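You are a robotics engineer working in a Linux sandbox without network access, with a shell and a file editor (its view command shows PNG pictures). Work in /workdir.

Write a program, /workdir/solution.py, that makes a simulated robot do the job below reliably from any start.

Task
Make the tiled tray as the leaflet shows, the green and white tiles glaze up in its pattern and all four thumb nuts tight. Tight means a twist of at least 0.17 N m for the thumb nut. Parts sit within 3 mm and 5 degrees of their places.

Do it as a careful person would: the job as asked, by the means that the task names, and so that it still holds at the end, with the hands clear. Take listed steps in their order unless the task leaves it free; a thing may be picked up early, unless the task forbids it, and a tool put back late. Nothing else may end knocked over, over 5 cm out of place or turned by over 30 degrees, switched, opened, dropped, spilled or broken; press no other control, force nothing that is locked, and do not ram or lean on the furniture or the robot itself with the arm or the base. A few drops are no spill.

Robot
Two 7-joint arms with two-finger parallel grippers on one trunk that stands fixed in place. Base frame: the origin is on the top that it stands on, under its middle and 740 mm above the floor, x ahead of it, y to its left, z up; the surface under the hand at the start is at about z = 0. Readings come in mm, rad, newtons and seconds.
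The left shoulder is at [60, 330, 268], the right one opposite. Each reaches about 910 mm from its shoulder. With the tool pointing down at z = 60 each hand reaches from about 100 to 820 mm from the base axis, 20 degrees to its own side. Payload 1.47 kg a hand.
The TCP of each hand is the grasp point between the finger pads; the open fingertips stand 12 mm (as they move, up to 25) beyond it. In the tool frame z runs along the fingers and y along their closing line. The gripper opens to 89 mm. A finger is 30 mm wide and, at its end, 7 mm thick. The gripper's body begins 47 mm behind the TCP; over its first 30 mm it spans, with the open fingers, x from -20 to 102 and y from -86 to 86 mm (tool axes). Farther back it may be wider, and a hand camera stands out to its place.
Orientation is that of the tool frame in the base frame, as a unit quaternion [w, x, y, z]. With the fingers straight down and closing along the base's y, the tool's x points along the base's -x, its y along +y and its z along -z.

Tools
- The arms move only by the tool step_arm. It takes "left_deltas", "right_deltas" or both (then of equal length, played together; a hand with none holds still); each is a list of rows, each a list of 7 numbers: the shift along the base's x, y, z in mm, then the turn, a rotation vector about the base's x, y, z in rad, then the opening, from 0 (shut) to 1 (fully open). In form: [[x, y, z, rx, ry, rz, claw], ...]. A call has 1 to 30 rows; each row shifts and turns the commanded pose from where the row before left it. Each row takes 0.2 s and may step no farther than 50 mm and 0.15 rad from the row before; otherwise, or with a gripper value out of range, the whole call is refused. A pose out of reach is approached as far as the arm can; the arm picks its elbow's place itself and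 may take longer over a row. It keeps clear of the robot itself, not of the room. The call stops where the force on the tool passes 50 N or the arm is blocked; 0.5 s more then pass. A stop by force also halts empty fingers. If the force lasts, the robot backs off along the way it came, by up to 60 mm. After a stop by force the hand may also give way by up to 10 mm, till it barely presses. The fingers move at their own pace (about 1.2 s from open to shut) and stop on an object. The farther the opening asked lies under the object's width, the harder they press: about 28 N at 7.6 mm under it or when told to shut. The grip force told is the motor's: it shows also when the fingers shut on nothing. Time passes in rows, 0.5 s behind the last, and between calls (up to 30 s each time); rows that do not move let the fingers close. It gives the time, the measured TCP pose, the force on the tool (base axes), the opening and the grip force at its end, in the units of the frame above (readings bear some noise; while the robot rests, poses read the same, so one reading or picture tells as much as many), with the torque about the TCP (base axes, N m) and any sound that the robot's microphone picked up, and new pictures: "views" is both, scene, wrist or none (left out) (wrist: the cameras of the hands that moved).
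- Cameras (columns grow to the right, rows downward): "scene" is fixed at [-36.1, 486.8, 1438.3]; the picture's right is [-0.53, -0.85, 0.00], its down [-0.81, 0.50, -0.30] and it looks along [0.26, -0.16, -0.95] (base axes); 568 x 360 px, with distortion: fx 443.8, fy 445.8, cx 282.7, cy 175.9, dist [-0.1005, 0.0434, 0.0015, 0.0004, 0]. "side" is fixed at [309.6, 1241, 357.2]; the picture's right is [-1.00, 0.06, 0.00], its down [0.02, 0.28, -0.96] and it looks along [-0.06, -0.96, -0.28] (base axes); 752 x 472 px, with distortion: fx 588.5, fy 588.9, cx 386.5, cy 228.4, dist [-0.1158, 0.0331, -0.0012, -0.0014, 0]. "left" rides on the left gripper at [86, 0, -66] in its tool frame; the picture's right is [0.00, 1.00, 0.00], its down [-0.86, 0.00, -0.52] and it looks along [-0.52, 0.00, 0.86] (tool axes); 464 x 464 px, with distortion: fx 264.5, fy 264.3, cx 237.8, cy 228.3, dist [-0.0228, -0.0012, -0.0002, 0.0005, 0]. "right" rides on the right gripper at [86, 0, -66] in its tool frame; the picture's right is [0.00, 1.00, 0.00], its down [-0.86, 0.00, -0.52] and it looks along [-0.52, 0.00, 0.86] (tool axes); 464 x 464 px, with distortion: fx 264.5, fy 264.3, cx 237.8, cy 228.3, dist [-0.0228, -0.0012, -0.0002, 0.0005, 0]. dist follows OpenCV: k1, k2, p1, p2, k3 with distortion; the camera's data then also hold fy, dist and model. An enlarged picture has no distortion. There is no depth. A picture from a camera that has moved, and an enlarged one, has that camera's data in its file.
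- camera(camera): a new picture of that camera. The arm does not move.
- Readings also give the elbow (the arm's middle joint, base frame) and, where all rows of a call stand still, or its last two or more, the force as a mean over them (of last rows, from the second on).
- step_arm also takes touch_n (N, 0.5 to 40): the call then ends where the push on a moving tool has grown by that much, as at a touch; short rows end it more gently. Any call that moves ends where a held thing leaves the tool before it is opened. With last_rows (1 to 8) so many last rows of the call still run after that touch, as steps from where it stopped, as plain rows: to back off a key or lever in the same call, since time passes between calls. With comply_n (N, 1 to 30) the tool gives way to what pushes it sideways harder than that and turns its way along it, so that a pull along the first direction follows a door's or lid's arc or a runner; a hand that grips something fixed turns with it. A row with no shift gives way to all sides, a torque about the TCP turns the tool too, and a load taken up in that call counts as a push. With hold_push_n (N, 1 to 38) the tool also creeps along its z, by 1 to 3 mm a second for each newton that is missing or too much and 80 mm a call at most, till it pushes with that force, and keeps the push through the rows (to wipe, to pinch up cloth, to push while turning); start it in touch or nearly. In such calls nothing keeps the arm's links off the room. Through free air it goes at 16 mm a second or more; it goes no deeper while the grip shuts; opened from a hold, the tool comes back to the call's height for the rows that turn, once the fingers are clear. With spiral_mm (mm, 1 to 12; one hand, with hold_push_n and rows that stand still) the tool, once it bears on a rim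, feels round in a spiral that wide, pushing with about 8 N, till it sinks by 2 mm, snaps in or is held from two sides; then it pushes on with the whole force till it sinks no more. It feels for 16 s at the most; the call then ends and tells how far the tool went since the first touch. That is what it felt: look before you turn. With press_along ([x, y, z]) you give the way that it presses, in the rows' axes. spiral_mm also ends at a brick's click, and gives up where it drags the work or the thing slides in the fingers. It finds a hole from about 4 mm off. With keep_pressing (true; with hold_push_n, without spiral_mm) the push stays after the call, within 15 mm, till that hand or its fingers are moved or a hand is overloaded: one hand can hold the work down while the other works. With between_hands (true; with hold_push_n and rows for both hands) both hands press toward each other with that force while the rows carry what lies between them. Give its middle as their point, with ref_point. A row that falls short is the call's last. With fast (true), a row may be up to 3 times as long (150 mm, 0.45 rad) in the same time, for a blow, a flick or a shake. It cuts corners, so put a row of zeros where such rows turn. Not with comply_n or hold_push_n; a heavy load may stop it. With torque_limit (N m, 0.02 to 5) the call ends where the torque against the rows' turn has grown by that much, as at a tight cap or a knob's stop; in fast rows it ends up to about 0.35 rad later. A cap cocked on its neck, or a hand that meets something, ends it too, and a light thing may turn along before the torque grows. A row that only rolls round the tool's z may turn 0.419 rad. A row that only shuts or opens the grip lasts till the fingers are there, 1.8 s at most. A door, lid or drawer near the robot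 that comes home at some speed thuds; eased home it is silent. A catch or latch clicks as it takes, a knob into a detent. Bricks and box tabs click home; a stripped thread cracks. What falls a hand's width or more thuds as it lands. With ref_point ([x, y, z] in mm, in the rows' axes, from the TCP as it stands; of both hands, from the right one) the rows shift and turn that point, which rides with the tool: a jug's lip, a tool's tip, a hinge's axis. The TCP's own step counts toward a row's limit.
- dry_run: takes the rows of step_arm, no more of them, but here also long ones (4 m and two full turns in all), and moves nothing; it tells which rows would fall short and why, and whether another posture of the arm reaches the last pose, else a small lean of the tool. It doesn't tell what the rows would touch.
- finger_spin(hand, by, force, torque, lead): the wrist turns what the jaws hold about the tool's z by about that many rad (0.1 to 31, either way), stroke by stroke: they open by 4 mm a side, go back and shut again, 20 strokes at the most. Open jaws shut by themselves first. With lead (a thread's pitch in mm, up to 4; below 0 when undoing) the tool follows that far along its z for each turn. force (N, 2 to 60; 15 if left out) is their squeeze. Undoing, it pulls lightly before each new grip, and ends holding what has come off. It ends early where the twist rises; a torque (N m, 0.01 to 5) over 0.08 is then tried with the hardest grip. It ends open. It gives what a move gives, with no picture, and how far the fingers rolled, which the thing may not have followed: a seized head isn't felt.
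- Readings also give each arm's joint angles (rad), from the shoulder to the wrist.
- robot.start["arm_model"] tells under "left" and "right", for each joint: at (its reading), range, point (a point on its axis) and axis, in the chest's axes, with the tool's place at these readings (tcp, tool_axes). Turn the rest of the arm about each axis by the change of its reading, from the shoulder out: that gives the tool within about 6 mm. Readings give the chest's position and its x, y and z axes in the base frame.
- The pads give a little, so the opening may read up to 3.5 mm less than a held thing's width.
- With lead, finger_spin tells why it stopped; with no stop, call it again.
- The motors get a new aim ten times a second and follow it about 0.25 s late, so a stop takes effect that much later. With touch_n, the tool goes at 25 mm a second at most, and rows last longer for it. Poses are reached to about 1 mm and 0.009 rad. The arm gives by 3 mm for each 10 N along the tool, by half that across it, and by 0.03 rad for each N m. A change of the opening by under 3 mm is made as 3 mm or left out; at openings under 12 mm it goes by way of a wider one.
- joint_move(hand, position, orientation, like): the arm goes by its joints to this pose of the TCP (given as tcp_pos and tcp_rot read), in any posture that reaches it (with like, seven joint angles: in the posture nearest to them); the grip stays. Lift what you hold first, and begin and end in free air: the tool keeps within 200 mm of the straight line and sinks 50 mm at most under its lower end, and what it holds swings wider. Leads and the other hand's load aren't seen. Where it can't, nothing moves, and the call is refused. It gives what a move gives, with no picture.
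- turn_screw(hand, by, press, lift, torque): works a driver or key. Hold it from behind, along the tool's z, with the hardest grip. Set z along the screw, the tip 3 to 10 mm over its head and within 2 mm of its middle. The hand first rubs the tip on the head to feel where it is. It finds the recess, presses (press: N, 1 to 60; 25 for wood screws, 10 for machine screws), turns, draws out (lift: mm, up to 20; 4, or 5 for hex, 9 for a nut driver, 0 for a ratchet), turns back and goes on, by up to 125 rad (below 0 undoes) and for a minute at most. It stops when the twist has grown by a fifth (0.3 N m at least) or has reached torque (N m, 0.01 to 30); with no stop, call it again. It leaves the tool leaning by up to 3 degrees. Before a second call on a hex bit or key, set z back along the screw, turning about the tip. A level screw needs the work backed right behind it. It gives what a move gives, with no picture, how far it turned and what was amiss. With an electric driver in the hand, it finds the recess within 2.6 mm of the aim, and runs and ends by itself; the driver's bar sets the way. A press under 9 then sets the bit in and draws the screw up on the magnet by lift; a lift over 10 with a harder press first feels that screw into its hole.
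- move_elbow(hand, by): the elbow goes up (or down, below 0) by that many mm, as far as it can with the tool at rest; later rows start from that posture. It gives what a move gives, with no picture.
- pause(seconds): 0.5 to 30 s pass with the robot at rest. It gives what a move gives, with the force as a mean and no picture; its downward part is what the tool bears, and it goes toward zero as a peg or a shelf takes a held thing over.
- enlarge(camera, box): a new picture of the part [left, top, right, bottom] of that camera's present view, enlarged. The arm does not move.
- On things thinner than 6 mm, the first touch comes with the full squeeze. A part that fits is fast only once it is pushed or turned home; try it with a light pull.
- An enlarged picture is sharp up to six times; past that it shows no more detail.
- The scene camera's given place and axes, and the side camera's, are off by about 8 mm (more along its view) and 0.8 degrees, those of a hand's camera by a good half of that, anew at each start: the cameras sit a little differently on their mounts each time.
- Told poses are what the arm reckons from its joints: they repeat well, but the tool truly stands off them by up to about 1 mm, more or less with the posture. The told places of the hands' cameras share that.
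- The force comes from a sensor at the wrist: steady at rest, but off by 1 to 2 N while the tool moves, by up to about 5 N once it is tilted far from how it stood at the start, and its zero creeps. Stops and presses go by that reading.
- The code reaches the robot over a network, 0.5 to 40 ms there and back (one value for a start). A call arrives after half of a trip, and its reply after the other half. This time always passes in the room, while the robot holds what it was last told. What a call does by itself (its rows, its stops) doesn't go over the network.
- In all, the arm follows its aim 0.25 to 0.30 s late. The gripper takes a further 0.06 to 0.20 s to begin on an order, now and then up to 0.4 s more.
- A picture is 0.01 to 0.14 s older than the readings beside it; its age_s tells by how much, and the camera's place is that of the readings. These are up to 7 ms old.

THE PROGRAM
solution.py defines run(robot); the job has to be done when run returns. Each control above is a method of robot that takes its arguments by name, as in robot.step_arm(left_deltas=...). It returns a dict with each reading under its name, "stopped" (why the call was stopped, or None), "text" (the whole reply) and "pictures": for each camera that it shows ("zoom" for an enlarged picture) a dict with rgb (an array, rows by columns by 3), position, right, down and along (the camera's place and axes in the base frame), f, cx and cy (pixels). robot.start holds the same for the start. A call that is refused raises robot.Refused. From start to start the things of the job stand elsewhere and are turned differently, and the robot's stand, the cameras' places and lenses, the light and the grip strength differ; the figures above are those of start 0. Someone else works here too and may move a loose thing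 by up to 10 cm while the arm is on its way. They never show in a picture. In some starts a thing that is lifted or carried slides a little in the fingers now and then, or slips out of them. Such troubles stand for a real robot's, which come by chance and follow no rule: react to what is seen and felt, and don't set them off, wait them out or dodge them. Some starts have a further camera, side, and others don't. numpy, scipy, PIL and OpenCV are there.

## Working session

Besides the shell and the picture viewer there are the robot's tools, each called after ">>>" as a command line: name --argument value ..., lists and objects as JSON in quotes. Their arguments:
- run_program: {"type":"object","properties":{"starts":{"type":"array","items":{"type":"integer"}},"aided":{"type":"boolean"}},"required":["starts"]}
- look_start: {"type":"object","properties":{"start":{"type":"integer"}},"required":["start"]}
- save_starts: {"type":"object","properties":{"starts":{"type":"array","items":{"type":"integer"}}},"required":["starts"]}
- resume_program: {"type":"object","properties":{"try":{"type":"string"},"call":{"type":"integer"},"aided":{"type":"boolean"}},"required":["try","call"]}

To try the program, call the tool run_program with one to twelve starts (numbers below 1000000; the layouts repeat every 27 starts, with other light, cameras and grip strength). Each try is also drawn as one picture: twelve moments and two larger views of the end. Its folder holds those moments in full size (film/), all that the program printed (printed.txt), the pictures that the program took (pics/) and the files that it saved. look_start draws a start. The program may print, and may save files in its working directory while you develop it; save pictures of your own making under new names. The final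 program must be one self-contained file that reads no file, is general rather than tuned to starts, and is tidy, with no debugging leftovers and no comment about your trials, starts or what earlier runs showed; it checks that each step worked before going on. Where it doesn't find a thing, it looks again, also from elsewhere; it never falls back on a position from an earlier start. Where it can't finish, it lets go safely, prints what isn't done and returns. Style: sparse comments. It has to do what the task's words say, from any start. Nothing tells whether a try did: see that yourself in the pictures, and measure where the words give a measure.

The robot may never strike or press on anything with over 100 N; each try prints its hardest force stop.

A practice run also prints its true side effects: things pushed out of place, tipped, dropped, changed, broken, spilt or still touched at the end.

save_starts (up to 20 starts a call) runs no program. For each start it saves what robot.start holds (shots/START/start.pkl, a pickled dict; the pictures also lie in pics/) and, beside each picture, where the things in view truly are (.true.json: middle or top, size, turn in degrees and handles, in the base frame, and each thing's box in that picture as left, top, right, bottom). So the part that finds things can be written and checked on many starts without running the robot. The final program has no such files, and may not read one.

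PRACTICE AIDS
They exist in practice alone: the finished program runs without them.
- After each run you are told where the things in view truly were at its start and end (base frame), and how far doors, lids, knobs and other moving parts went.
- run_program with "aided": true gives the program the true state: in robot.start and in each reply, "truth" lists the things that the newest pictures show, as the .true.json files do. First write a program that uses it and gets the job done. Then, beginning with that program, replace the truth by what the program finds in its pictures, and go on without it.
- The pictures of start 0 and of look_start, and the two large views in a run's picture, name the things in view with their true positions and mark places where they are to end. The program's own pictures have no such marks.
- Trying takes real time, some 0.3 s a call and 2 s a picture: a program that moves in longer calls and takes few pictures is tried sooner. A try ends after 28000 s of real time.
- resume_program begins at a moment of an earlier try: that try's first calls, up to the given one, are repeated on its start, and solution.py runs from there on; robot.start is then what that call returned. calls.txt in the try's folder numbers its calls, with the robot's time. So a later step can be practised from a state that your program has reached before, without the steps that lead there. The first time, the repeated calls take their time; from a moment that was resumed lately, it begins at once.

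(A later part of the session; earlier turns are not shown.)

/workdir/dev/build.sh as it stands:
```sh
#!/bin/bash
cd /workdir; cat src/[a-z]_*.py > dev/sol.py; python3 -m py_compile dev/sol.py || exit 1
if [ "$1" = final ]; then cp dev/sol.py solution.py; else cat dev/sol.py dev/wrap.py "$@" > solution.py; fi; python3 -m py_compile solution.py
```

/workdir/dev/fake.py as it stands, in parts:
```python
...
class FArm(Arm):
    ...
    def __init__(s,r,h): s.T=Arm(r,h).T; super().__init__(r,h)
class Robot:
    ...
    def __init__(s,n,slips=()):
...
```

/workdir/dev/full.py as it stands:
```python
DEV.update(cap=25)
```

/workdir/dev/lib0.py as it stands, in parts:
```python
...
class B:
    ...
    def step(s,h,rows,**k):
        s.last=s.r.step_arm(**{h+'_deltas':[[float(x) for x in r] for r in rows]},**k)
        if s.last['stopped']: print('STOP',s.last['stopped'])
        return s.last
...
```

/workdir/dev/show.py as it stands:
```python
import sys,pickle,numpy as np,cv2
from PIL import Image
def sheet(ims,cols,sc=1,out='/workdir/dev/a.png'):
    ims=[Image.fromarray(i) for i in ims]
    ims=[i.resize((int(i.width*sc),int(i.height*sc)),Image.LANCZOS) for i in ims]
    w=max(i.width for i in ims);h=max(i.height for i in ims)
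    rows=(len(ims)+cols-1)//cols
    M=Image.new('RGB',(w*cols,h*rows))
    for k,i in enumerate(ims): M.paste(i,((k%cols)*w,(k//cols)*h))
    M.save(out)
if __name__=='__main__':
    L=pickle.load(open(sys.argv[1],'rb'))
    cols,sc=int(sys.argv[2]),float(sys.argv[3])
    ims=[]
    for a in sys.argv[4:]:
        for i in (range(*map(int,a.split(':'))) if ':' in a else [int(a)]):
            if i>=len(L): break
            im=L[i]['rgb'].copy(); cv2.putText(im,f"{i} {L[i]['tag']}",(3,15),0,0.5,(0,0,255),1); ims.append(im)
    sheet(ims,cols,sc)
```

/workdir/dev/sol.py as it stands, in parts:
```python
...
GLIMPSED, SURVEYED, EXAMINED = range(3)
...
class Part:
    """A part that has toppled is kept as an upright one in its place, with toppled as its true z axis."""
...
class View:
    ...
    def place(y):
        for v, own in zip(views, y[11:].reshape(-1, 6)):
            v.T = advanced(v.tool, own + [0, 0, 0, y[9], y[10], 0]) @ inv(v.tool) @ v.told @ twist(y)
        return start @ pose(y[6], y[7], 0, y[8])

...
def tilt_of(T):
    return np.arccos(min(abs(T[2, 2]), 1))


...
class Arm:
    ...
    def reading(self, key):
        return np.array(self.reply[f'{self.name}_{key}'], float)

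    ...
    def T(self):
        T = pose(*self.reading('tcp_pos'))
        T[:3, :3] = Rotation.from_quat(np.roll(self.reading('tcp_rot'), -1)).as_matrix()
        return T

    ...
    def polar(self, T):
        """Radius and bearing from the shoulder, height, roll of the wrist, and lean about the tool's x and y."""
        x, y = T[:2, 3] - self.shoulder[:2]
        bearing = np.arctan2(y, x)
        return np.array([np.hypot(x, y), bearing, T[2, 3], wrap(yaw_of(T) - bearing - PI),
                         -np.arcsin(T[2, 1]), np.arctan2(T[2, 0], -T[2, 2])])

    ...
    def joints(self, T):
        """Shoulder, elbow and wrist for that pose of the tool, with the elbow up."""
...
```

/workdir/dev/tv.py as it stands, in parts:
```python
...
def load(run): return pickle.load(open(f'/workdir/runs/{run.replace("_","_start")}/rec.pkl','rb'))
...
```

```bash
cd /workdir && W=200 dev/lg 027_109 1170 1225; cat dev/t19.py; cat dev/ed.py dev/tv.py
```

```text
1174 touch (315.8,148.5,33.3|-112.8 t14.3) 0 -> -0.51 F[-0.1 -0.8 1.5] dev[0.3 0.7 2.3] open39.5
1176 set_aside L [[R (0.0,0.0,31.4|-0.0)]] []
1176 go L (491.5,-10.3,94.8|-112.7 t60.2) r549 roll1.8 rows10 risk 0.81 max 0.81 q35 [0.4 0.6] elb 35
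1179 touch (491.5,-10.3,27.6|-112.7 t60.2) 6 -> -1.83 F[-0.3 -0.7 2.1] dev[-0.3 -1.4 0.4] open22.0
1182 examine tn(499.6,8.5,0.0|-112.7)
1184 unwind -> None [ 1. 0.3 -0.3 1.8 0.1 1. 1.8] (484.6,-27.8,172.2|-112.4)
1184 go L (505.0,13.8,108.5|44.8) r546 roll-1.7 rows26 risk 0.05 max 0.05 q35 [-0.3 0.1] elb 23
1184 go R (310.0,-330.1,330.0|-105.6) r250 roll1.3 rows2 risk 0.25 max 0.25 q35 [-0.2 -0.1] elb 27
1187 go L (494.4,13.8,108.5|134.7) r537 roll-0.2 rows12 risk 0.02 max 0.04 q35 [ 0.2 -0.1] elb 19
1189 go L (496.8,1.6,108.5|-112.7) r546 roll1.8 rows15 risk 0.05 max 0.05 q35 [-0. 0.] elb 1
1191 rummage [view] thumb nut -> [0.84740746 tn(498.6,4.5,-1.6|-0.0)] 
1191 RECOG 0.96 tn(497.8,3.8,-0.3|5.0 t1.0) None 
1191 examine -> True clutter 0
1191 pick L tn(497.8,3.8,0.0|5.0) (0.0,0.0,31.4|-0.0) 2.62 40.00
1191 go L (497.8,3.8,101.4|155.0) r546 roll0.2 rows12 risk 0.01 max 0.04 q35 [-0.3 0.2] elb 32
1196 touch (498.4,3.6,31.4|156.3) 0 -> 0.44 F[-0.3 -0.7 1.6] dev[-0.2 -0.3 -6.8] open40.9
1198 go L (298.9,264.4,98.0|-128.6) r248 roll1.2 rows12 risk 0.04 max 0.10 q35 [-0.1 0.1] elb 8
1200 gauge_load L -> ['1.00/0.57/0.85'] grasp(0.2,-0.2,-31.5|-0.0 t0.5) 
1200 track -> True ['0.90/0.15/0.57'] b(379.6,342.6,0.0|-98.8) 
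1206 touch (277.8,245.9,61.5|-128.8 t0.5) -2 -> 6.85 F[-0.3 -0.7 1.7] dev[ 0.5 -0.2 -0.3] open21.3
1208 STOP step_arm stopped in row 14 (left hand): the force on the tool passed its limit at 50 N (the readings are from after the stop)
1208 MISHAP the left hand did not get to its aim
1208 free_hands
1209 set_aside L
1210 gauge_load L -> ['1.00/0.57/0.83'] grasp(-0.6,-0.3,-32.5|-0.0 t0.4) 
1210 go L (379.3,130.4,99.3|130.7 t0.4) r376 roll-0.3 rows6 risk 0.03 max 0.03 q35 [-0.5 -0.4] elb 88
1213 touch (379.3,130.4,32.5|130.7 t0.4) 6 -> 0.06 F[-0.2 -0.7 1.5] dev[ 0.9 -1.5 0.1] open21.3
1216 go L (397.7,333.5,170.0|153.3) r338 roll-0.5 rows6 risk 0.03 max 0.03 q35 [-0.5 -0.1] elb 13
1219 unwind -> None [ 0.2 -0.4 -0.2 2.6 -0.1 0.9 -0.4] (398.9,332.3,170.9|153.2 t0.5)
1220 track -> True ['0.96/0.48/0.10'] b(377.6,340.2,0.0|-98.7) 
1220 go L (395.6,331.1,170.0|153.2) r336 roll-0.5 rows1 risk 0.03 max 0.03 q35 [-0.2 -0.1] elb 17
1222 track -> True ['0.98/0.46/0.10'] b(377.8,340.3,0.0|-98.7) 
1222 put_in S12
1222 pick R tn(381.3,128.6,0.0|130.7) (0.0,0.0,31.4|-0.0) 2.09 40.00
1222 go R (381.3,128.6,101.4|-109.3) r560 roll0.3 rows15 risk 0.04 max 0.24 q35 [-0.1 -0.1] elb 40
1222 go L (84.1,669.0,330.0|-121.1) r340 roll-0.5 rows12 risk 0.05 max 0.09 q35 [-0.2 -0.1] elb 19
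1225 unwind -> None [-1.2 -0.5 -0.2 2.2 -0.1 1.4 -0.4] (83.9,669.8,329.1|-121.2)
import pickle,sys,numpy as np
np.set_printoptions(precision=1,suppress=True,linewidth=200)
s,rec,_=pickle.load(open('/workdir/runs/%s/rec.pkl'%sys.argv[1].replace('_','_start'),'rb'))
for i in range(int(sys.argv[2]),int(sys.argv[3])+1):
    n,k,r=rec[i-1]
    if isinstance(r,str): print(i,n,r[:100]); continue
    h='left' if 'left_deltas' in k or k.get('hand')=='left' or k.get('camera')=='left' else 'right'
    rows=k.get(h+'_deltas',[])
    print(i,n,h,len(rows),'t',r.get('clock'),r.get(h+'_tcp_pos'),'F',r.get(h+'_contact_force'),'q',r.get(h+'_joint angles'),'el',r.get(h+'_elbow'),r.get('sound') or '',(r.get('stopped') or '')[:40])
    if n=='camera':
        print('    ',[(t['name'],np.array(t['centre']),t['yaw']) for t in r.get('truth') or [] if 'board' in t['name']])
import re
class Ed:
    def __init__(s,f): s.f=f if '/' in f else __import__('glob').glob(f'/workdir/src/{f}_*.py')[0]; s.t=open(s.f).read()
    def r(s,a,b):
        assert s.t.count(a)==1,(s.f,s.t.count(a),a); s.t=s.t.replace(a,b); return s
    def d(s,name,new=''):
        """replace a def or class by name"""
        m=list(re.finditer(r'^( *)(?:@.*\n *)?(?:def|class) %s\b.*\n(?:(?:\1 +.*)?\n)*?(?=\n*(?:\Z| {0,4}\S))'%name,s.t,re.M))
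        assert len(m)==1,(name,len(m)); a=m[0].start(); ind=len(m[0].group(1)); L=s.t[a:].split('\n'); i=2 if L[0].strip().startswith('@') else 1
        while i<len(L) and (not L[i].strip() or len(L[i])-len(L[i].lstrip())>ind): i+=1
        j=i
        while not L[j-1].strip(): j-=1
        s.t=s.t[:a]+(new.strip('\n')+'\n'+'\n'.join(L[j:]) if new else '\n'.join(L[i:])); return s
    def w(s): open(s.f,'w').write(s.t if s.t.endswith('\n') else s.t+'\n')
import sys,pickle,time,glob
from sol import *
from show import sheet
np.set_printoptions(precision=2,suppress=True,linewidth=200)
PAL=np.array([[0,0,0],[200,140,150],[240,220,150],[170,100,40],[255,255,0],[0,140,0],[255,255,255],[60,60,160]],np.uint8)
def draw(v,parts,others=(),sc=2,lab=False,tag=''):
    im=cv2.resize(PAL[v.labels] if lab else v.rgb.clip(0,255).astype(np.uint8),None,fx=sc,fy=sc,interpolation=cv2.INTER_CUBIC)
    for p in parts:
        e=find_edges(v,p,[*parts,*others,*v.loads],1.2)
        if not len(e.points): continue
        r=misfit([e]); sl=np.maximum(1.3,.6*v.focal[0]/norm(e.points-v.eye,axis=1))
        for q,f in zip(v.project(e.points),e.found&(abs(r)<sl)):
            cv2.circle(im,tuple(int(a) for a in ((q+.5)*sc*4-2)),5,(0,0,255) if f else (255,0,0),-1,cv2.LINE_AA,2)
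    cv2.putText(im,str(tag),(3,18),0,.6,(0,0,255),2)
    return im
def six(T): return np.r_[T[:3,3],np.degrees(Rotation.from_matrix(T[:3,:3]).as_euler('xyz'))]
@lru_cache(2)
def load(run): return pickle.load(open(f'/workdir/runs/{run.replace("_","_start")}/rec.pkl','rb'))
def snap(run,i):
    _,rec,snaps=load(run); i=min(snaps,key=lambda k:abs(k-i-.1)); s=snaps[i]; r=rec[i-1][2]
    pic=dict(r['pictures'][s['name']]); pic['rgb']=cv2.imdecode(np.frombuffer(pic['rgb'],np.uint8),1)
    v=View(pic,s['error'],s['table']); v.tool=v.told@inv(s['mount']); v.hide_fingers(s['opening'],1.5)
    v.load=s["load"] and Part(*s["load"]); v.loads=[v.load] if v.load else []; v.truth=r.get('truth'); b=Bench(); tray=[Part(*p) for p in s['tray']]
    if tray: b.board,b.placed=tray[0],dict(enumerate(tray[1:]))
    b.loose=[Part(*p) for p in s['loose'] if p[0]!='rest']
    return v,b
if __name__=='__main__':
    # tv.py cols scale run:i[flags] ...   flags: l labels, n no marks, t track first
    ims=[]
    for a in sys.argv[3:]:
        if ':' in a: run,a=a.split(':')
        i=int(a.rstrip('lnt')); v,b=snap(run,i)
        if 't' in a: print(a,b.track(v))
        ims.append(draw(v,[] if 'n' in a else b.tray+b.loose+([v.load] if v.load else []),sc=float(sys.argv[2]),lab='l' in a,tag=run+':'+a))
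    sheet(ims,int(sys.argv[1]))
```

```bash
cd /workdir && python3 dev/t19.py 027_109 1198 1210 | cut -c1-220; W=200 dev/lg 027_109 1100 1173; W=200 dev/lg 027_109 1226 1275
```

```text
1198 step_arm left 5 t 2289.4 [498.3, 3.5, 97.9] F [-0.4, -0.8, 1.0] q [0.716, 0.407, -0.084, 1.899, 0.051, 0.836, 0.183] el [187.0, 225.9, 516.0]  
1199 step_arm left 12 t 2292.3 [298.5, 264.0, 98.5] F [-0.4, -0.7, 1.0] q [0.445, -0.6, -0.208, 2.971, -0.175, 0.771, 1.297] el [-46.0, 393.0, 539.1]  
1200 camera left 0 t None None F None q None el None  
     []
1201 step_arm left 3 t 2293.9 [278.3, 246.3, 98.4] F [-0.2, -0.7, 1.4] q [0.487, -0.681, -0.15, 3.021, -0.134, 0.796, 1.36] el [-63.0, 404.1, 528.1]  
1202 step_arm left 2 t 2294.8 [276.7, 245.5, 79.4] F [-0.3, -0.8, 1.3] q [0.483, -0.609, -0.138, 3.049, -0.145, 0.698, 1.375] el [-46.9, 394.1, 537.9]  
1203 step_arm left 1 t 2295.6 [278.6, 246.4, 75.4] F [-0.5, -0.7, 1.2] q [0.482, -0.578, -0.15, 3.044, -0.143, 0.677, 1.363] el [-40.1, 391.0, 542.0]  
1204 step_arm left 1 t 2296.3 [277.9, 245.7, 72.1] F [-0.2, -0.7, 1.3] q [0.483, -0.565, -0.148, 3.049, -0.143, 0.66, 1.365] el [-36.9, 388.8, 543.1]  
1205 step_arm left 18 t 2299.0 [278.1, 245.8, 68.4] F [-0.6, -0.6, 1.8] q [0.482, -0.548, -0.148, 3.053, -0.143, 0.639, 1.365] el [-32.9, 386.9, 544.9]  stopped in row 11 (left hand): the force
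1206 step_arm left 10 t 2300.2 [278.3, 245.7, 68.4] F [-0.3, -0.7, 1.7] q [0.482, -0.548, -0.148, 3.051, -0.143, 0.639, 1.365] el [-32.1, 387.0, 545.1]  stopped in row 3 (left hand): the force 
1207 step_arm left 1 t 2300.9 [278.3, 245.7, 68.4] F [-0.4, -0.7, 1.6] q [0.482, -0.548, -0.148, 3.051, -0.143, 0.639, 1.365] el [-32.1, 387.0, 545.1]  
1208 step_arm left 14 t 2304.1 [275.9, 245.6, 67.9] F [0.2, -0.8, 1.5] q [0.764, -0.609, -0.548, 3.044, -0.459, 0.689, -0.197] el [-14.9, 440.0, 533.8]  stopped in row 14 (left hand): the force
1209 step_arm left 2 t 2305.1 [275.2, 245.2, 98.7] F [-0.4, -0.7, 0.7] q [0.759, -0.744, -0.497, 3.009, -0.419, 0.857, -0.197] el [-41.8, 460.9, 515.1]  
1210 camera left 0 t None None F None q None el None  
     []
1101 track -> True ['0.94/0.51/0.09'] b(378.6,341.1,0.0|-98.5) 
1101 put_in S11
1101 pick L tn(449.6,61.6,0.0|23.6) (0.0,0.0,31.4|-0.0) 2.62 40.00
1101 go L (449.6,61.6,101.4|173.6) r473 roll0.5 rows13 risk 0.03 max 0.04 q35 [0.3 0.2] elb 39
1106 touch (450.0,62.2,31.4|-166.9) 0 -> -0.26 F[-0.9 -0.7 1.4] dev[-0.2 -0.5 -4.3] open39.5
1108 go L (324.6,437.4,98.0|-98.5) r286 roll1.0 rows16 risk 0.05 max 0.05 q35 [ 0.5 -0.2] elb 31
1110 gauge_load L -> ['1.00/0.57/0.84'] grasp(-0.3,-0.2,-30.7|0.0 t0.6) 
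1110 track -> True ['0.93/0.30/0.17'] b(378.0,341.4,0.0|-98.6) 
1116 touch (309.7,463.5,60.7|-98.6 t0.6) -2 -> 7.62 F[-1.4 -0.8 1.5] dev[ 0.5 -0.4 5. ] open22.0
1120 start_thread L (309.7,463.5,60.7|-98.6 t0.6) -> True F[-1.3 -1. 0.1] open22.0
1121 tighten S11 L (309.6,464.1,30.0|-98.6)
1131 spin 2.05 0.25 -> False F[-0.7 -0.6 1.2] open32.9
1133 spin 2.05 0.25 -> False F[-0.5 -0.9 1.2] open33.2
1135 spin 2.05 0.25 -> False F[-0.6 -0.6 0.9] open32.9
1137 spin 2.05 0.25 -> False F[-0.4 -0.6 1.1] open32.9
1139 spin 2.05 0.25 -> False F[-0.3 -0.6 1.2] open33.6
1141 spin 2.05 0.25 -> False F[-0.4 -0.8 1.2] open32.9
1143 spin 2.05 0.25 -> False F[-0.4 -0.8 1.4] open33.6
1145 spin 2.05 0.25 -> False F[-0.4 -0.6 1.3] open33.6
1147 spin 2.05 0.25 -> False F[-0.3 -0.7 1.2] open32.9
1149 STOP step_arm stopped in row 14 (left hand): the torque grew by the amount asked
1150 wring 1.20 0.21 -> True F[-0.2 -0.7 1.2] open32.9
1151 go L (395.2,352.0,170.0|-148.5) r336 roll0.5 rows4 risk 0.03 max 0.03 q35 [-0.1 -0.1] elb 9
1153 track -> True ['0.97/0.40/0.08'] b(378.5,340.4,0.0|-98.6) 
1153 drag gt(366.6,419.6,10.0|172.2) (364.9,419.3,10.0|171.4)
1153 go L (366.6,419.6,80.1|-97.8) r319 roll1.2 rows7 risk 0.04 max 0.04 q35 [0.1 0. ] elb 10
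1156 touch (366.6,419.6,41.0|-97.8) 4 -> -0.18 F[-0.2 -0.7 1.4] dev[ 0.1 -0.5 -1. ] open56.0
1159 go L (388.9,357.7,170.0|-121.0) r330 roll0.9 rows3 risk 0.04 max 0.04 q35 [0.1 0. ] elb 7
1161 track -> True ['0.95/0.45/0.09'] b(378.7,340.3,0.0|-98.6) 
1161 drag gt(366.7,419.8,10.0|172.3) (365.0,419.2,10.0|171.4)
1161 go L (366.7,419.8,80.1|-97.7) r320 roll1.2 rows3 risk 0.04 max 0.04 q35 [0.1 0.1] elb 17
1164 touch (366.7,419.8,41.0|-97.7) 4 -> 0.12 F[-0.3 -1.6 4.6] dev[ 0.2 -0.2 -2.2] open56.0
1167 go L (389.1,357.6,170.0|-121.0) r330 roll0.9 rows3 risk 0.04 max 0.04 q35 [0.1 0. ] elb 7
1169 track -> True ['0.95/0.45/0.09'] b(378.8,340.5,0.0|-98.6) 
1169 put_in S12
1169 move_aside tn(313.4,142.8,2.7|67.2) [[R (0.0,0.0,31.4|-0.0)]]
1169 pick L tn(313.4,142.8,2.7|67.2) (-6.3,0.0,30.6|-0.0 t14.3) 3.14 40.00
1169 go L (322.6,164.5,101.1|-112.8 t14.3) r310 roll1.7 rows5 risk 0.05 max 0.05 q35 [0.1 0.1] elb 16
1230 touch (381.3,127.8,31.4|-104.7) 0 -> -0.16 F[0.7 0. 0.6] dev[-0.2 -0. -2.1] open39.9
1232 go R (297.7,264.2,98.0|-38.7) r640 roll1.3 rows9 risk 0.07 max 0.07 q35 [ 0.5 -0.3] elb 51
1232 go L (340.6,521.9,330.0|-172.8) r340 roll-0.5 rows7 risk 0.08 max 0.09 q35 [-0.2 -0.1] elb 36
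1235 gauge_load R -> ['1.00/0.57/0.84'] grasp(-0.3,0.1,-31.0|-0.0 t0.4) 
1235 track -> True ['0.87/0.21/0.28'] b(377.4,340.3,0.0|-98.9) 
1241 touch (275.7,243.5,61.0|-38.9 t0.4) -2 -> 7.81 F[-1.8 -0.9 1.1] dev[-1.3 0.4 -4.9] open21.3
1245 start_thread R (275.7,243.5,61.0|-38.9 t0.4) -> True F[ 0.9 -2.1 -2. ] open21.3
1246 tighten S12 R (275.3,243.9,30.0|-38.9)
1256 spin 2.05 0.25 -> False F[ 0.6 -0.2 0.5] open32.9
1258 spin 2.05 0.25 -> False F[0.7 0. 0.3] open32.5
1260 spin 2.05 0.25 -> False F[0.8 0. 0.6] open32.5
1262 spin 2.05 0.25 -> False F[0.6 0.2 0.4] open32.9
1264 spin 2.05 0.25 -> False F[0.7 0. 0.5] open32.9
1266 spin 2.05 0.25 -> False F[ 0.6 -0.1 0.4] open33.6
1268 STOP finger_spin the twist at the wrist rose to the torque asked for
1268 spin 2.05 0.25 -> True F[0.7 0.1 0.4] open32.9
1268 go L (396.9,335.0,170.0|164.7) r337 roll-0.3 rows6 risk 0.03 max 0.06 q35 [0.1 0.1] elb 23
1269 go R (400.0,-330.1,330.0|-115.2) r340 roll1.1 rows18 risk 0.24 max 0.24 q35 [ 0.6 -0.4] elb 74
1273 unwind -> None [ 0.1 -0.4 -0.1 2.6 -0. 0.9 -0.3] (398.6,334.1,170.3|164.7 t0.3)
1274 track -> True ['0.98/0.46/0.11'] b(378.3,340.6,0.0|-98.8) 
1274 drag wt(399.4,313.2,10.0|-8.3) (399.3,311.5,10.0|-8.8)
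1274 go L (399.4,313.2,80.5|81.7) r340 roll-1.7 rows11 risk 0.05 max 0.05 q35 [-0.1 -0. ] elb 9
```

```bash
cd /workdir && grep -h -B1 "start_thread" runs/027_*/out.txt | grep -v "^--" | sed 's/  */ /g' | awk '{ if ($3=="touch") printf "%s ", $0; else print $3,$4,$5,$7}' | sed 's/touch ([^)]*)//' | cut -c1-150 | head -70
```

```text
 419 675  -2 -> 6.12 F[-0.5 0.2 0. ] dev[ 0.3 -0.9 -0. ] open21.6 start_thread L (285.9,398.0,61.5|-99.0) True
 492 894  -2 -> 5.99 F[-0.2 -0.2 0.6] dev[-0.2 0.2 3.9] open22.0 start_thread L (419.3,152.5,61.4|-158.9 ->
 569 1118  -2 -> 5.88 F[0. 0.5 0.3] dev[ 0.5 -0.1 -0.3] open21.2 start_thread L (455.3,371.0,61.6|-129.1 ->
 639 1351  -2 -> 6.47 F[ 0.8 -0.5 -2.5] dev[-0.2 -0.2 -7.2] open22.0 start_thread L (247.2,179.6,61.7|-159.3 ->
1037 1821  -2 -> 6.07 F[-1.1 -1. 1.5] dev[-0.3 0.5 -2.5] open21.3 start_thread L (444.9,218.3,61.6|141.0) True
1116 2045  -2 -> 7.62 F[-1.4 -0.8 1.5] dev[ 0.5 -0.4 5. ] open22.0 start_thread L (309.7,463.5,60.7|-98.6 ->
1241 2354  -2 -> 7.81 F[-1.8 -0.9 1.1] dev[-1.3 0.4 -4.9] open21.3 start_thread R (275.7,243.5,61.0|-38.9 ->
1312 2553  -2 -> 6.57 F[-1. -0.6 1.6] dev[-0.5 -0.1 1. ] open21.7 start_thread L (481.8,436.7,60.6|-8.8 ->
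 464 799  -2 -> 5.71 F[0. 0.1 0. ] dev[-0.5 0.2 4.4] open22.0 start_thread L (459.0,103.0,61.3|-173.7 ->
 523 988  -2 -> 5.59 F[ 0.1 -0.4 0.4] dev[-0.2 0.5 -0.8] open22.0 start_thread R (264.1,306.9,61.8|-84.0) True
 587 1218  -2 -> 5.86 F[-0.1 0.7 -0.5] dev[-0.6 0.4 -2.5] open22.0 start_thread L (285.7,86.0,61.6|-174.2 ->
 660 1424  -2 -> 7.83 F[-0.2 0.2 -0.2] dev[ 0.1 -0.1 1.4] open22.0 start_thread L (433.7,324.8,61.5|155.8 ->
 446 732  -2 -> 6.94 F[-0.2 0.1 0.2] dev[-0.3 -0.3 7.6] open21.1 start_thread L (384.4,38.3,61.5|112.2) True
 504 928  -2 -> 5.98 F[-0.6 -0.2 1.1] dev[-0.1 0. -1.7] open21.6 start_thread R (202.2,157.9,61.8|-45.1 ->
 558 1129  -2 -> 6.62 F[-0.9 -0.4 1.2] dev[-0.2 0.6 1.6] open21.1 start_thread R (260.4,-55.8,61.7|-74.9) True
 652 1413  -2 -> 7.15 F[ 0.9 -0.6 1.5] dev[ 0.5 -0.1 -1.5] open21.1 start_thread R (369.6,203.2,61.3|-74.6) True
 514 862  -2 -> 8.10 F[-0.2 0.2 0.5] dev[-0.2 -0.1 -2.1] open21.1 start_thread L (332.4,266.0,61.2|-147.6) True
 591 1096  -2 -> 7.13 F[-0.1 -0.2 0.7] dev[ 0.3 0.5 -3.3] open21.1 start_thread L (240.5,3.2,60.9|-177.3 ->
 605 1115  -2 -> 5.96 F[-0.6 0.2 0.3] dev[-0.4 -0.6 1. ] open21.1 start_thread L (241.4,3.8,60.9|-177.1 ->
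 667 1329  -2 -> 7.18 F[ 0.8 -0.2 0.8] dev[ 0.7 -0.3 1. ] open21.1 start_thread L (426.9,124.6,60.6|123.0 ->
 740 1547  -2 -> 6.76 F[-0.6 0. -1.3] dev[0.3 0.2 1.9] open21.1 start_thread R (148.6,146.1,61.7|-56.7 ->
 521 826  -2 -> 5.97 F[-0.3 1.1 0.1] dev[0. 0.4 0.1] open22.0 start_thread R (173.7,-74.7,61.4|-91.8) True
 574 992  -2 -> 5.81 F[0. 0.9 0.3] dev[ 1. -0. -1.3] open21.3 start_thread R (400.1,90.0,60.9|-31.8) True
 628 1163  -2 -> 6.29 F[-0.6 0.2 0. ] dev[-0.6 0. 2.8] open22.0 start_thread R (180.0,96.3,61.2|-32.1) True
 672 1319  -2 -> 5.50 F[0. 1.3 0.3] dev[0.2 0.3 5.2] open22.0 start_thread R (394.9,-83.5,61.0|-2.1) True
 384 669  -2 -> 6.61 F[ 0. -0.4 0.5] dev[ 0.1 0.4 -2.3] open21.9 start_thread L (487.8,223.9,61.2|-149.7 ->
 475 951  -2 -> 5.04 F[-0.2 -0.5 0.8] dev[ 0.1 -0.3 5.2] open21.6 start_thread R (210.9,185.7,62.0|-120.1 ->
 541 1164  -2 -> 7.11 F[-0.7 0.5 0.4] dev[-0.1 0.3 -4.4] open21.3 start_thread R (401.4,74.7,62.3|-120.5) True
 624 1416  -2 -> 7.94 F[ 0.5 -1. 0.5] dev[-1. 0.5 -0.9] open21.3 start_thread L (296.8,334.9,60.7|-120.4 ->
 584 944  -2 -> 6.73 F[-0.5 -0.2 0.4] dev[-0.3 0. 3.8] open21.2 start_thread R (239.8,-90.2,60.7|-59.7) True
 627 1093  -2 -> 7.03 F[ 0.9 -0.3 -2.3] dev[-0.4 0.3 2.9] open21.2 start_thread R (413.9,-311.2,61.0|-119.6 ->
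 686 1261  -2 -> 8.31 F[-0.1 0.1 0.7] dev[ 0.5 0. -2. ] open21.2 start_thread R (412.3,-89.5,60.5|-89.7) True
 747 1452  -2 -> 6.39 F[-0.7 0.2 0.5] dev[-0.2 -0.1 -0.3] open22.0 start_thread R (320.6,-333.9,60.9|-127.2) True
 492 792  -2 -> 6.03 F[ 0.3 0.1 -0.1] dev[ 0.6 -0.5 4.1] open22.1 start_thread R (268.4,278.1,61.9|-60.3 ->
 542 958  -2 -> 5.60 F[-0.7 0.6 1.2] dev[ 0. -0.3 -6.1] open21.8 start_thread L (304.3,-0.5,62.1|179.7) True
 594 1159  -2 -> 6.98 F[-0.6 -0.3 1.5] dev[ 0. -0.2 -6.5] open22.1 start_thread L (416.4,190.2,62.3|-150.9 ->
 649 1344  -2 -> 6.14 F[-0.6 0.6 1.1] dev[-0.7 -0.2 -7.3] open21.8 start_thread L (156.0,89.5,61.5|-151.2 ->
 543 937  -2 -> 5.83 F[0.4 0.1 0.4] dev[0. 0.1 1. ] open21.1 start_thread L (493.2,56.8,63.2|-156.6) True
 598 1144  -2 -> 5.76 F[ 0.2 -0.7 0.2] dev[-0.2 -0.3 1.5] open21.5 start_thread R (246.0,192.4,61.2|-36.8) True
 662 1345  -2 -> 5.56 F[ 0.7 -0.2 -0.5] dev[-0. 0.4 -1.9] open21.5 start_thread L (334.2,-11.8,62.7|173.3) True
 729 1565  -2 -> 6.27 F[ 1.1 -0.1 -0.1] dev[-0.4 -0.3 1.7] open21.1 start_thread L (404.2,260.7,62.5|173.1) True
 360 565  -2 -> 7.40 F[-0.8 0.8 0.4] dev[ 0.6 -0. 5.1] open21.6 start_thread R (326.9,202.1,60.9|-63.1 ->
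 373 583  -2 -> 6.84 F[-0.6 1. 0.2] dev[0.2 0.7 6.7] open21.3 start_thread R (329.6,197.2,61.2|-63.3 ->
 436 768  -2 -> 6.18 F[-0.9 1. 0.1] dev[-0.5 -0.2 2.6] open22.1 start_thread R (204.9,-51.6,61.5|-63.7 ->
 497 954  -2 -> 7.26 F[-0.7 0.8 0. ] dev[-0.3 -0.3 -1.4] open21.3 start_thread R (402.8,45.5,61.8|-64.1) True
 568 1160  -2 -> 5.52 F[0.6 0.6 0.7] dev[-0.1 0.1 -1.2] open22.1 start_thread L (127.6,103.4,62.2|-154.2 ->
```

```bash
cd /workdir/dev && cat > t36.py <<'EOF'
from tv import *
rows=[]
for d in sorted(glob.glob('/workdir/runs/02[67]_*')):
    try: s,rec,_=pickle.load(open(d+'/rec.pkl','rb'))
    except Exception as e: print(d,e); continue
    class R: start=s
    if not rows: print(s['arm_model']['left']['range'])
    A={h:Arm(R,h) for h in ('left','right')}; worst=(0,)
    for i,(n,k,r) in enumerate(rec):
        if isinstance(r,dict) and 'left_tcp_pos' in r:
            for h,a in A.items():
                if h+'_deltas' in k:
                    a.reply=r; sh,el,wr=a.joints(a.T); q=a.reading('joint angles')
                    rows.append((norm(wr-sh),q[3],q[1],q[5],tilt_of(a.T),a.polar(a.T)[0],a.T[2,3]))
                    worst=max(worst,(q[3],i+1,h,round(norm(wr-sh)),round(a.polar(a.T)[0]),round(a.T[2,3])))
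    print(d[-12:],worst)
rows=np.array(rows)
for lo in range(150,260,5):
    m=(rows[:,0]>=lo)&(rows[:,0]<lo+5)&(rows[:,4]<.1)
    if m.any(): print(lo,m.sum(),rows[m,1].min(),rows[m,1].max(),'r',rows[m,5].min().round(),rows[m,5].max().round())
print(rows.min(0),rows.max(0))
EOF
python3 t36.py
```

```text
[[-3.05433, 3.05433], [-2.02458, 2.05949], [-3.05433, 3.05433], [-0.05236, 3.15905], [-3.05433, 3.05433], [-1.65806, 3.10669], [-3.05433, 3.05433]]
026_start100 (np.float64(3.161), 72, 'right', 98, 265, 81)
026_start104 (np.float64(3.074), 343, 'left', 158, 233, 35)
026_start107 (np.float64(2.869), 56, 'left', 219, 279, 105)
/026_start82 (np.float64(3.163), 943, 'left', 116, 166, 81)
/026_start85 (np.float64(3.126), 298, 'left', 142, 217, 35)
/026_start89 (np.float64(3.163), 851, 'left', 132, 167, 36)
/026_start93 (np.float64(3.138), 362, 'left', 140, 214, 36)
/026_start98 (np.float64(2.871), 62, 'left', 219, 279, 104)
027_start108 (np.float64(3.054), 445, 'left', 164, 236, 62)
027_start109 (np.float64(3.072), 197, 'right', 154, 246, 39)
027_start111 (np.float64(3.154), 91, 'left', 132, 208, 32)
027_start112 (np.float64(3.163), 314, 'right', 129, 166, 61)
027_start113 (np.float64(3.065), 704, 'left', 162, 238, 40)
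027_start114 (np.float64(3.159), 454, 'right', 134, 161, 58)
027_start116 (np.float64(3.143), 79, 'left', 135, 210, 32)
027_start117 (np.float64(2.484), 70, 'left', 330, 250, 299)
027_start119 (np.float64(3.089), 565, 'right', 154, 229, 41)
027_start125 (np.float64(3.108), 124, 'left', 148, 224, 41)
027_start131 (np.float64(3.068), 333, 'left', 160, 234, 47)
027_start134 (np.float64(3.101), 226, 'left', 151, 226, 37)
150 21 3.011 3.101 r 209.0 246.0
155 34 3.044 3.087 r 208.0 246.0
160 51 2.971 3.065 r 214.0 249.0
165 143 2.985 3.053 r 216.0 250.0
170 75 2.932 3.035 r 227.0 249.0
175 96 2.925 3.019 r 228.0 256.0
180 79 2.915 3.004 r 216.0 262.0
185 139 2.901 2.986 r 243.0 266.0
190 83 2.889 2.969 r 235.0 271.0
195 86 2.882 2.953 r 232.0 291.0
200 71 2.889 2.937 r 230.0 289.0
205 197 2.883 2.92 r 240.0 288.0
210 158 2.829 2.902 r 240.0 291.0
215 124 2.812 2.885 r 234.0 296.0
220 148 2.772 2.869 r 240.0 302.0
225 137 2.765 2.852 r 244.0 307.0
230 166 2.772 2.834 r 252.0 311.0
235 167 2.726 2.817 r 257.0 317.0
240 176 2.717 2.8 r 266.0 322.0
245 103 2.71 2.784 r 270.0 336.0
250 126 2.724 2.766 r 278.0 334.0
255 142 2.702 2.751 r 283.0 336.0
[ 96.28   0.6   -1.42  -1.57   0.   134.8   24.2 ] [639.04   3.16   1.43   2.08   1.29 740.78 355.5 ]
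```

```bash
cd /workdir && python3 - <<'EOF'
import sys
sys.path.insert(0,'/workdir/dev'); from ed import Ed
Ed('a').r("def __init__(self, kind, T):\n        self.kind, self.T","def __init__(self, kind, T, inlaid=False):\n        self.kind, self.T").r("= GLIMPSED, False, None, np.zeros((0, 3))","= GLIMPSED, inlaid, None, np.zeros((0, 3))").w()
Ed('c').r("""            trial = Part(part.kind, part.T)
            trial.inlaid = part.is_tile
""","""            trial = Part(part.kind, part.T, part.is_tile)
""").r('''        """Measures the board with its rails anew; False if too little of their edges is about where it was."""
        frame = [self.board, *self.rails]
        trial, freedom = [Part(p.kind, p.T) for p in frame], play * np.array([1, 1, 0.5, 0.001, 0.001, 0.005])
''','''        """Measures the tray anew, by its tiles too if a load blocks the view; False if it isn't about where it was."""
        frame = [self.board, *self.rails] + [p for p in self.tray if p.is_tile and view.loads]
        trial = [Part(p.kind, p.T, p.is_tile) for p in frame]
        freedom = play * np.array([1, 1, 0.5, 0.001, 0.001, 0.005])
''').w()
Ed('e').r("if arm.load.top < step.place[2, 3] + arm.load.size[2] + 4:","if arm.load.top < step.place[2, 3] + 1.42 * arm.load.size[2]:").w()
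EOF
dev/build.sh dev/full.py && cd dev && (time python3 fake.py 9) 2>&1 | tail -8
```

```text
9 The tray is not finished: no green tile was found. Still to be fitted: green tile, green tile, green tile, short rail, short rail, thumb nut, thumb nut, thumb nut, thumb nut.
sim 2207 real 183 cpu 181 placed 5 tight 0 345:a green tile is not in its place | 596:a green tile is not in its place | 761:a green tile is not in its place | 926:white tile is not at height that was expected | 971:a green tile is not in its place | 1016:no green tile was found | 1057:no green tile was found | 1103:no green tile was found |

real	3m3.212s
user	2m49.334s
sys	0m12.009s
```

```bash
cd /workdir && python3 - <<'EOF'
import sys
sys.path.insert(0,'/workdir/dev'); from ed import Ed
Ed('e').r("if arm.load.top < step.place[2, 3] + 1.42 * arm.load.size[2]:","if arm.load.top - step.place[2, 3] - arm.load.size[2] < (4 if arm.load.is_tile else 8):").w()
EOF
dev/build.sh dev/full.py; cat dev/fake.py | head -80; W=150 dev/lg f_9 0 350 "new\|unwind" | tail -60
```

```text
import sys,pickle,time,os
os.environ['OMP_NUM_THREADS']=os.environ['OPENBLAS_NUM_THREADS']='1'
sys.path.insert(0,'/workdir'); time.sleep=lambda t:None
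import solution as S
from solution import *
from truth import truth
cv2.setNumThreads(1)
COL={PLY:(205,172,105),WOOD:(150,98,58),BRASS:(160,115,30),GREEN:(30,85,28),WHITE:(205,205,205),TABLE:(180,135,135)}
class FArm(Arm):
    T=None
    def __init__(s,r,h): s.T=Arm(r,h).T; super().__init__(r,h)
class Robot:
    class Refused(Exception): pass
    def __init__(s,n,slips=()):
        s.start=pickle.load(open(f'/workdir/shots/{n}/start.pkl','rb')); s.clock=0; s.parts=[]; s.leaf=None; s.slips=set(slips); s.carries=0
        for t in truth(n):
            T=pose(*t['centre'][:2],t['foot_top_z'][0],np.radians(t['yaw']))
            if t['name']=='leaflet': s.leaf=apply(T,[[-210,-96,0],[210,-96,0],[210,45,265],[-210,45,265]])
            elif t['name']!='tile rest': s.parts.append(Part(t['name'].replace('tray ',''),T))
        s.board=[p for p in s.parts if p.kind=='board'][0]
        b=Bench(); b.chart(View(s.start['pictures']['scene'])); s.top=b.cells[b.top]*[1,1,0]
        s.A={h:FArm(s,h) for h in('left','right')}
        for a in s.A.values(): a.open=88.8; a.F=0
    def reply(s,stop=None):
        r=dict(stopped=stop,clock=s.clock)
        for h,a in s.A.items():
            r.update({h+'_tcp_pos':a.T[:3,3].copy(),h+'_tcp_rot':np.roll(Rotation.from_matrix(a.T[:3,:3]).as_quat(),1),h+'_opening':a.open,h+'_grasp_force':20 if a.load else 0,h+'_contact_force':[0,0,a.F],h+'_torque':[0,0,0],h+'_elbow':a.joints(a.T)[1],h+'_joint angles':[0]*6+[-a.sense*a.polar(a.T)[3]]})
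        return r
    def onstud(s,p): return p.material==BRASS and p.T[2,3]<36.5 and min(norm(apply(s.board.T,[u,v,0])[:2]-p.T[:2,3]) for u,v in STUDS)<2
    def floor(s,p): return 35.8 if s.onstud(p) else 10 if s.board.distance(p.centre*[1,1,0])<=0 else 0
    def move_elbow(s,**k): return s.reply()
    def step_arm(s,left_deltas=None,right_deltas=None,touch_n=None,**k):
        a=s.A['left' if left_deltas else 'right']; rows=left_deltas or right_deltas; s.clock+=.5
        for r in rows:
            if len(rows)>30 or norm(r[:3])>50 or norm(r[3:6])>(.419 if norm(r[:2])<.1 else .15) or not 0<=r[6]<=1: raise s.Refused(str(r))
        for r in rows:
            s.clock+=.2; T=advanced(a.T,r[:6]); g=r[6]*88.8; a.F=0; p=a.load
            tip=apply(T,[0,a.open/2+3,tip_reach(a.open)]); under=[q for q in s.parts if q.distance(tip)<0 and q is not p]
            if touch_n and r[2]<0 and (under or p and (T@a.grasp)[2,3]<s.floor(Part(p.kind,T@a.grasp))): return s.reply("as much as was asked row's line")
            for q in under:
                for o in s.parts if q is s.board else [q]:
                    if o is q or abs(o.T[2,3]-10)<.5: o.T=pose(*r[:2])@o.T
            a.T=T
            if p and (getattr(p,'fix',0) or s.onstud(p)):
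                if not getattr(p,'fix',0): p.fix=1; p.T[2,3]=35.7
                p.T[2,3]=max(30,p.T[2,3]+.9*r[5]/6.28); a.F=-3*max((T@a.grasp)[2,3]-p.T[2,3],0)
            elif p and getattr(a,'hauls',0):
                M=T@a.grasp@inv(p.T); M=pose(*M[:2,3],0,yaw_of(M))
                for o in [o for o in s.parts if o is s.board or o.T[2,3]>9 and abs(o.T[2,3]-12)>.2]: o.T=M@o.T
            elif p: p.T=T@a.grasp
            slip=False
            if p and norm(r[:2])>5: s.carries+=1; slip=s.carries in s.slips
            if p and (g>p.size[1] or slip):
                a.load=None
                if not getattr(p,'fix',0): p.T=pose(*p.T[:2,3],s.floor(p),yaw_of(p.T))
                if slip: a.open=g; return s.reply('left the tool')
            if not a.load:
                was,a.open=a.open,g
                for q in s.parts:
                    if q is not s.board and g<q.size[1]<was and q.distance(apply(T,[0,0,21]))<0: a.load,a.grasp,a.open=q,inv(T)@q.T,q.size[1]-.4; a.hauls=q.material==WOOD and abs(q.T[2,3]-10)<.5
        return s.reply()
    def finger_spin(s,hand,by,**k):
        a=s.A[hand]; a.load=None; a.open=32; s.clock+=8; p=min((p for p in s.parts if p.material==BRASS),key=lambda p:norm(p.centre-a.T[:3,3]))
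        a.T=a.T@pose(yaw=by); p.T[2,3]=max(30,p.T[2,3]-by/6.28); return s.reply('torque asked for' if p.T[2,3]<=30 else None)
    def camera(s,camera):
        pic=dict(s.start['pictures'][camera])
        if camera!='scene':
            a=s.A[camera]; C=a.T@a.mount; pic.update(position=C[:3,3],right=C[:3,0],down=C[:3,1],along=C[:3,2],dist=np.zeros(5)); im=np.full((928,928,3),90,np.uint8)
            def poly(P,c):
                q=(P-C[:3,3])@C[:3,:3]; q=q[q[:,2]>8]
                if len(q)>2: cv2.fillConvexPoly(im,cv2.convexHull(((q[:,:2]/q[:,2:]*[pic['f'],pic['fy']]+[pic['cx'],pic['cy']])*16-4).astype(np.int32)),tuple(map(int,c)),8,3)
            poly(s.top,COL[TABLE])
            for p in sorted(s.parts,key=lambda p:p.T[2,3]+p.size[2]+(p.kind=='short rail')*.5):
                if p.material==BRASS:
                    poly(apply(p.T,np.r_[RING*10.5+[0,0,4.5],RING*10.5+[0,0,15.5]]),COL[BRASS]); poly(apply(p.T,RING*3.1+[0,0,16]),(50,35,10))
                else:
                    for b in p.body: poly(apply(p.T,box_points([b],1000)),np.array(COL[p.material])*(.45 if p.is_tile else 1))
                    if p.is_tile: poly(apply(p.T,box_points([(-50,-24.5,8,50,24.5,8)],1000)),COL[p.material])
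            if s.leaf is not None: poly(s.leaf,COL[WHITE])
            pic['rgb']=cv2.resize(im,(464,464),interpolation=cv2.INTER_AREA)
280 drag wt(484.5,-129.2,10.0|-90.8) (484.1,-133.1,10.0|-90.8)
280 go R (484.5,-129.2,71.1|179.2) r470 roll-0.5 rows15 risk 0.03 max 0.09 q35 [0. 0.] elb 0
283 touch (484.5,-129.2,41.0|179.2) 4 -> 0.67 F[0. 0. 0.] dev[0. 0. 0.] open56.0
286 go R (478.4,-158.3,170.0|179.2) r452 roll-0.4 rows3 risk 0.07 max 0.07 q35 [0. 0.] elb 0
288 track -> True ['1.00/0.75/0.09'] b(458.1,-159.0,0.0|179.2) err[0.1 0. ]0.2
288 put_in S5
288 pick L gt(359.6,92.0,12.0|112.2) (-44.0,0.0,25.1|-0.0) 0 67.00
288 go L (376.3,51.2,107.1|112.2) r422 roll-0.5 rows13 risk 0.03 max 0.07 q35 [0. 0.] elb 0
288 go R (520.0,-330.1,330.0|156.9) r460 roll-0.4 rows6 risk 0.45 max 0.45 q35 [0. 0.] elb 0
294 touch (376.7,50.8,37.1|112.1) 0 -> 0.00 F[0. 0. 0.] dev[ 0. 0. -0.] open67.0
296 go L (347.3,-120.9,86.2|-0.8) r535 roll-2.2 rows15 risk 0.08 max 0.08 q35 [0. 0.] elb 0
298 gauge_load L -> ['1.00/0.71/0.54'] grasp(42.5,0.0,-24.9|0.0 t0.6) err[-1.9 0.1 0.3]0.1
298 track -> True ['0.94/0.21/0.17'] b(456.9,-158.1,0.0|179.2) err[-1.1 0.9]0.2
303 touch (321.2,-105.3,34.4|-0.8 t0.6) 3 -> 0.52 F[0. 0. 0.] dev[ 0. 0. -0.] open48.6
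304 gauge_load L -> ['1.00/0.71/0.55'] grasp(42.9,0.0,-25.2|-0.1 t0.5) err[-1.5 0.1 -0. ]-0.0
305 drag gt(364.3,-105.9,10.0|-0.9) (407.0,-106.5,10.0|-0.8)
306 go L (364.3,-105.9,80.3|89.1) r532 roll-0.6 rows12 risk 0.03 max 0.06 q35 [0. 0.] elb 0
309 touch (364.3,-105.9,41.0|89.1) 4 -> 0.67 F[0. 0. 0.] dev[ 0. 0. -0.] open56.0
312 go L (456.6,-178.3,170.0|89.2) r645 roll-0.7 rows3 risk 0.10 max 0.10 q35 [0. 0.] elb 0
312 go R (310.0,-330.1,330.0|156.9) r250 roll-0.4 rows5 risk 0.86 max 0.86 q35 [0. 0.] elb 0
315 track -> True ['0.96/0.61/0.15'] b(458.0,-159.8,0.0|179.1) err[ 0. -0.8]0.1
315 confirm gt(508.5,-211.6,10.0|178.9) -> False ['0.59/1.00/0.22', '0.59/1.00/0.22'] rel(-51.3,51.0,10.0|-0.2) err[ 0.6 16.5 0. ]-0.2
315 go R (450.5,-141.1,170.0|-68.1) r434 roll1.5 rows17 risk 0.10 max 0.83 q35 [0. 0.] elb 0
315 go L (499.5,194.0,330.0|124.0) r460 roll-0.7 rows11 risk 0.05 max 0.09 q35 [0. 0.] elb 0
318 track -> True ['0.98/0.64/0.13'] b(458.1,-158.1,0.0|179.3) err[0.1 0.9]0.3
318 drag gt(408.7,-110.1,10.0|-0.5) (408.1,-106.6,10.0|-0.7)
318 go R (408.7,-110.1,71.1|-90.5) r412 roll1.0 rows3 risk 0.04 max 0.08 q35 [0. 0.] elb 0
321 touch (408.7,-110.1,41.0|-90.5) 4 -> 0.67 F[0. 0. 0.] dev[ 0. 0. -0.] open56.0
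324 go R (466.1,-139.6,170.0|-113.2) r449 roll0.7 rows3 risk 0.07 max 0.07 q35 [0. 0.] elb 0
326 track -> True ['0.98/0.72/0.13'] b(458.0,-158.1,0.0|179.2) err[0. 0.9]0.2
326 confirm gt(408.0,-106.5,10.0|-0.8) -> False ['0.50/1.00/0.30', '0.50/1.00/0.30'] rel(50.7,-50.9,10.0|180.0) err[ 0.1 -3.4 0. ]0.1
326 go R (450.5,-139.3,170.0|-68.2) r435 roll1.5 rows6 risk 0.10 max 0.10 q35 [0. 0.] elb 0
328 track -> True ['0.97/0.77/0.13'] b(458.2,-158.0,0.0|179.2) err[0.2 1. ]0.2
328 confirm gt(408.2,-106.4,10.0|-0.8) -> False ['0.50/1.00/0.15', '0.50/1.00/0.15'] rel(50.7,-50.9,10.0|180.0) err[ 0.2 -3.3 0. ]0.1
328 go L (441.4,-169.3,170.0|34.0) r628 roll-1.6 rows12 risk 0.11 max 0.11 q35 [0. 0.] elb 0
328 go R (310.0,-330.1,330.0|-105.5) r250 roll1.3 rows7 risk 0.56 max 0.56 q35 [0. 0.] elb 0
331 track -> True ['0.99/0.62/0.10'] b(458.0,-159.5,0.0|179.1) err[ 0. -0.5]0.1
331 drag gt(508.0,-208.0,10.0|179.2) (507.9,-211.2,10.0|179.1)
331 go R (508.0,-208.0,71.1|-90.8) r464 roll1.3 rows11 risk 0.08 max 0.43 q35 [0. 0.] elb 0
331 go L (499.5,194.0,330.0|88.3) r460 roll-1.3 rows10 risk 0.06 max 0.09 q35 [0. 0.] elb 0
335 touch (508.0,-208.0,41.0|-90.8) 4 -> 0.67 F[0. 0. 0.] dev[0. 0. 0.] open56.0
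338 go R (458.4,-139.3,170.0|-90.9) r442 roll1.1 rows3 risk 0.08 max 0.08 q35 [0. 0.] elb 0
340 track -> True ['0.96/0.61/0.15'] b(458.1,-158.0,0.0|179.2) err[0.1 1. ]0.2
340 confirm gt(508.0,-209.6,10.0|179.2) -> False ['0.59/0.83/0.36', '0.59/0.83/0.36'] rel(-50.7,50.9,10.0|-0.0) err[ 0.3 21.8 0. ]0.2
340 go R (450.6,-139.2,170.0|-68.4) r435 roll1.5 rows3 risk 0.10 max 0.10 q35 [0. 0.] elb 0
342 track -> True ['0.98/0.68/0.13'] b(458.2,-158.0,0.0|179.2) err[0.2 1. ]0.2
342 confirm gt(508.2,-209.6,10.0|179.2) -> False ['0.58/0.82/0.44', '0.58/0.82/0.44'] rel(-50.7,50.9,10.0|-0.0) err[ 0.4 21.8 0. ]0.2
342 go L (443.5,-171.8,170.0|43.3) r632 roll-1.5 rows10 risk 0.10 max 0.10 q35 [0. 0.] elb 0
342 go R (310.0,-330.1,330.0|-105.5) r250 roll1.3 rows7 risk 0.56 max 0.56 q35 [0. 0.] elb 0
345 track -> True ['1.00/0.62/0.11'] b(458.1,-159.7,0.0|179.1) err[ 0.1 -0.7]0.1
345 confirm gt(508.0,-211.4,10.0|179.1) -> False ['0.50/1.00/0.40', '0.50/1.00/0.40'] rel(-50.7,50.9,10.0|-0.0) err[ 0.3 20. 0. ]0.0
345 forget gt(508.0,-211.4,10.0|179.1)
345 MISHAP a green tile is not in its place
345 free_hands
345 go L (465.3,-178.6,170.0|110.8) r650 roll-0.3 rows9 risk 0.10 max 0.57 q35 [0. 0.] elb 0
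347 track -> True ['0.96/0.63/0.13'] b(457.9,-159.8,0.0|179.1) err[-0.1 -0.8]0.1
347 go R (498.4,-133.3,300.0|-83.0) r481 roll1.3 rows7 risk 0.09 max 0.47 q35 [0. 0.] elb 0
347 go L (520.0,329.9,330.0|162.3) r460 roll-0.3 rows14 risk 0.06 max 0.08 q35 [0. 0.] elb 0
350 rummage [view] green tile -> [0.1942959 gt(508.0,-226.4,12.6|-0.0)] 
350 go L (651.5,317.6,300.0|4.8) r592 roll-3.0 rows20 risk 1.55 max 1.55 q35 [0. 0.] elb 0
```

```bash
cd /workdir && rm -rf keep/src_028 && cp -r src keep/src_028 && dev/build.sh dev/full.py
```

```text
(no output)
```

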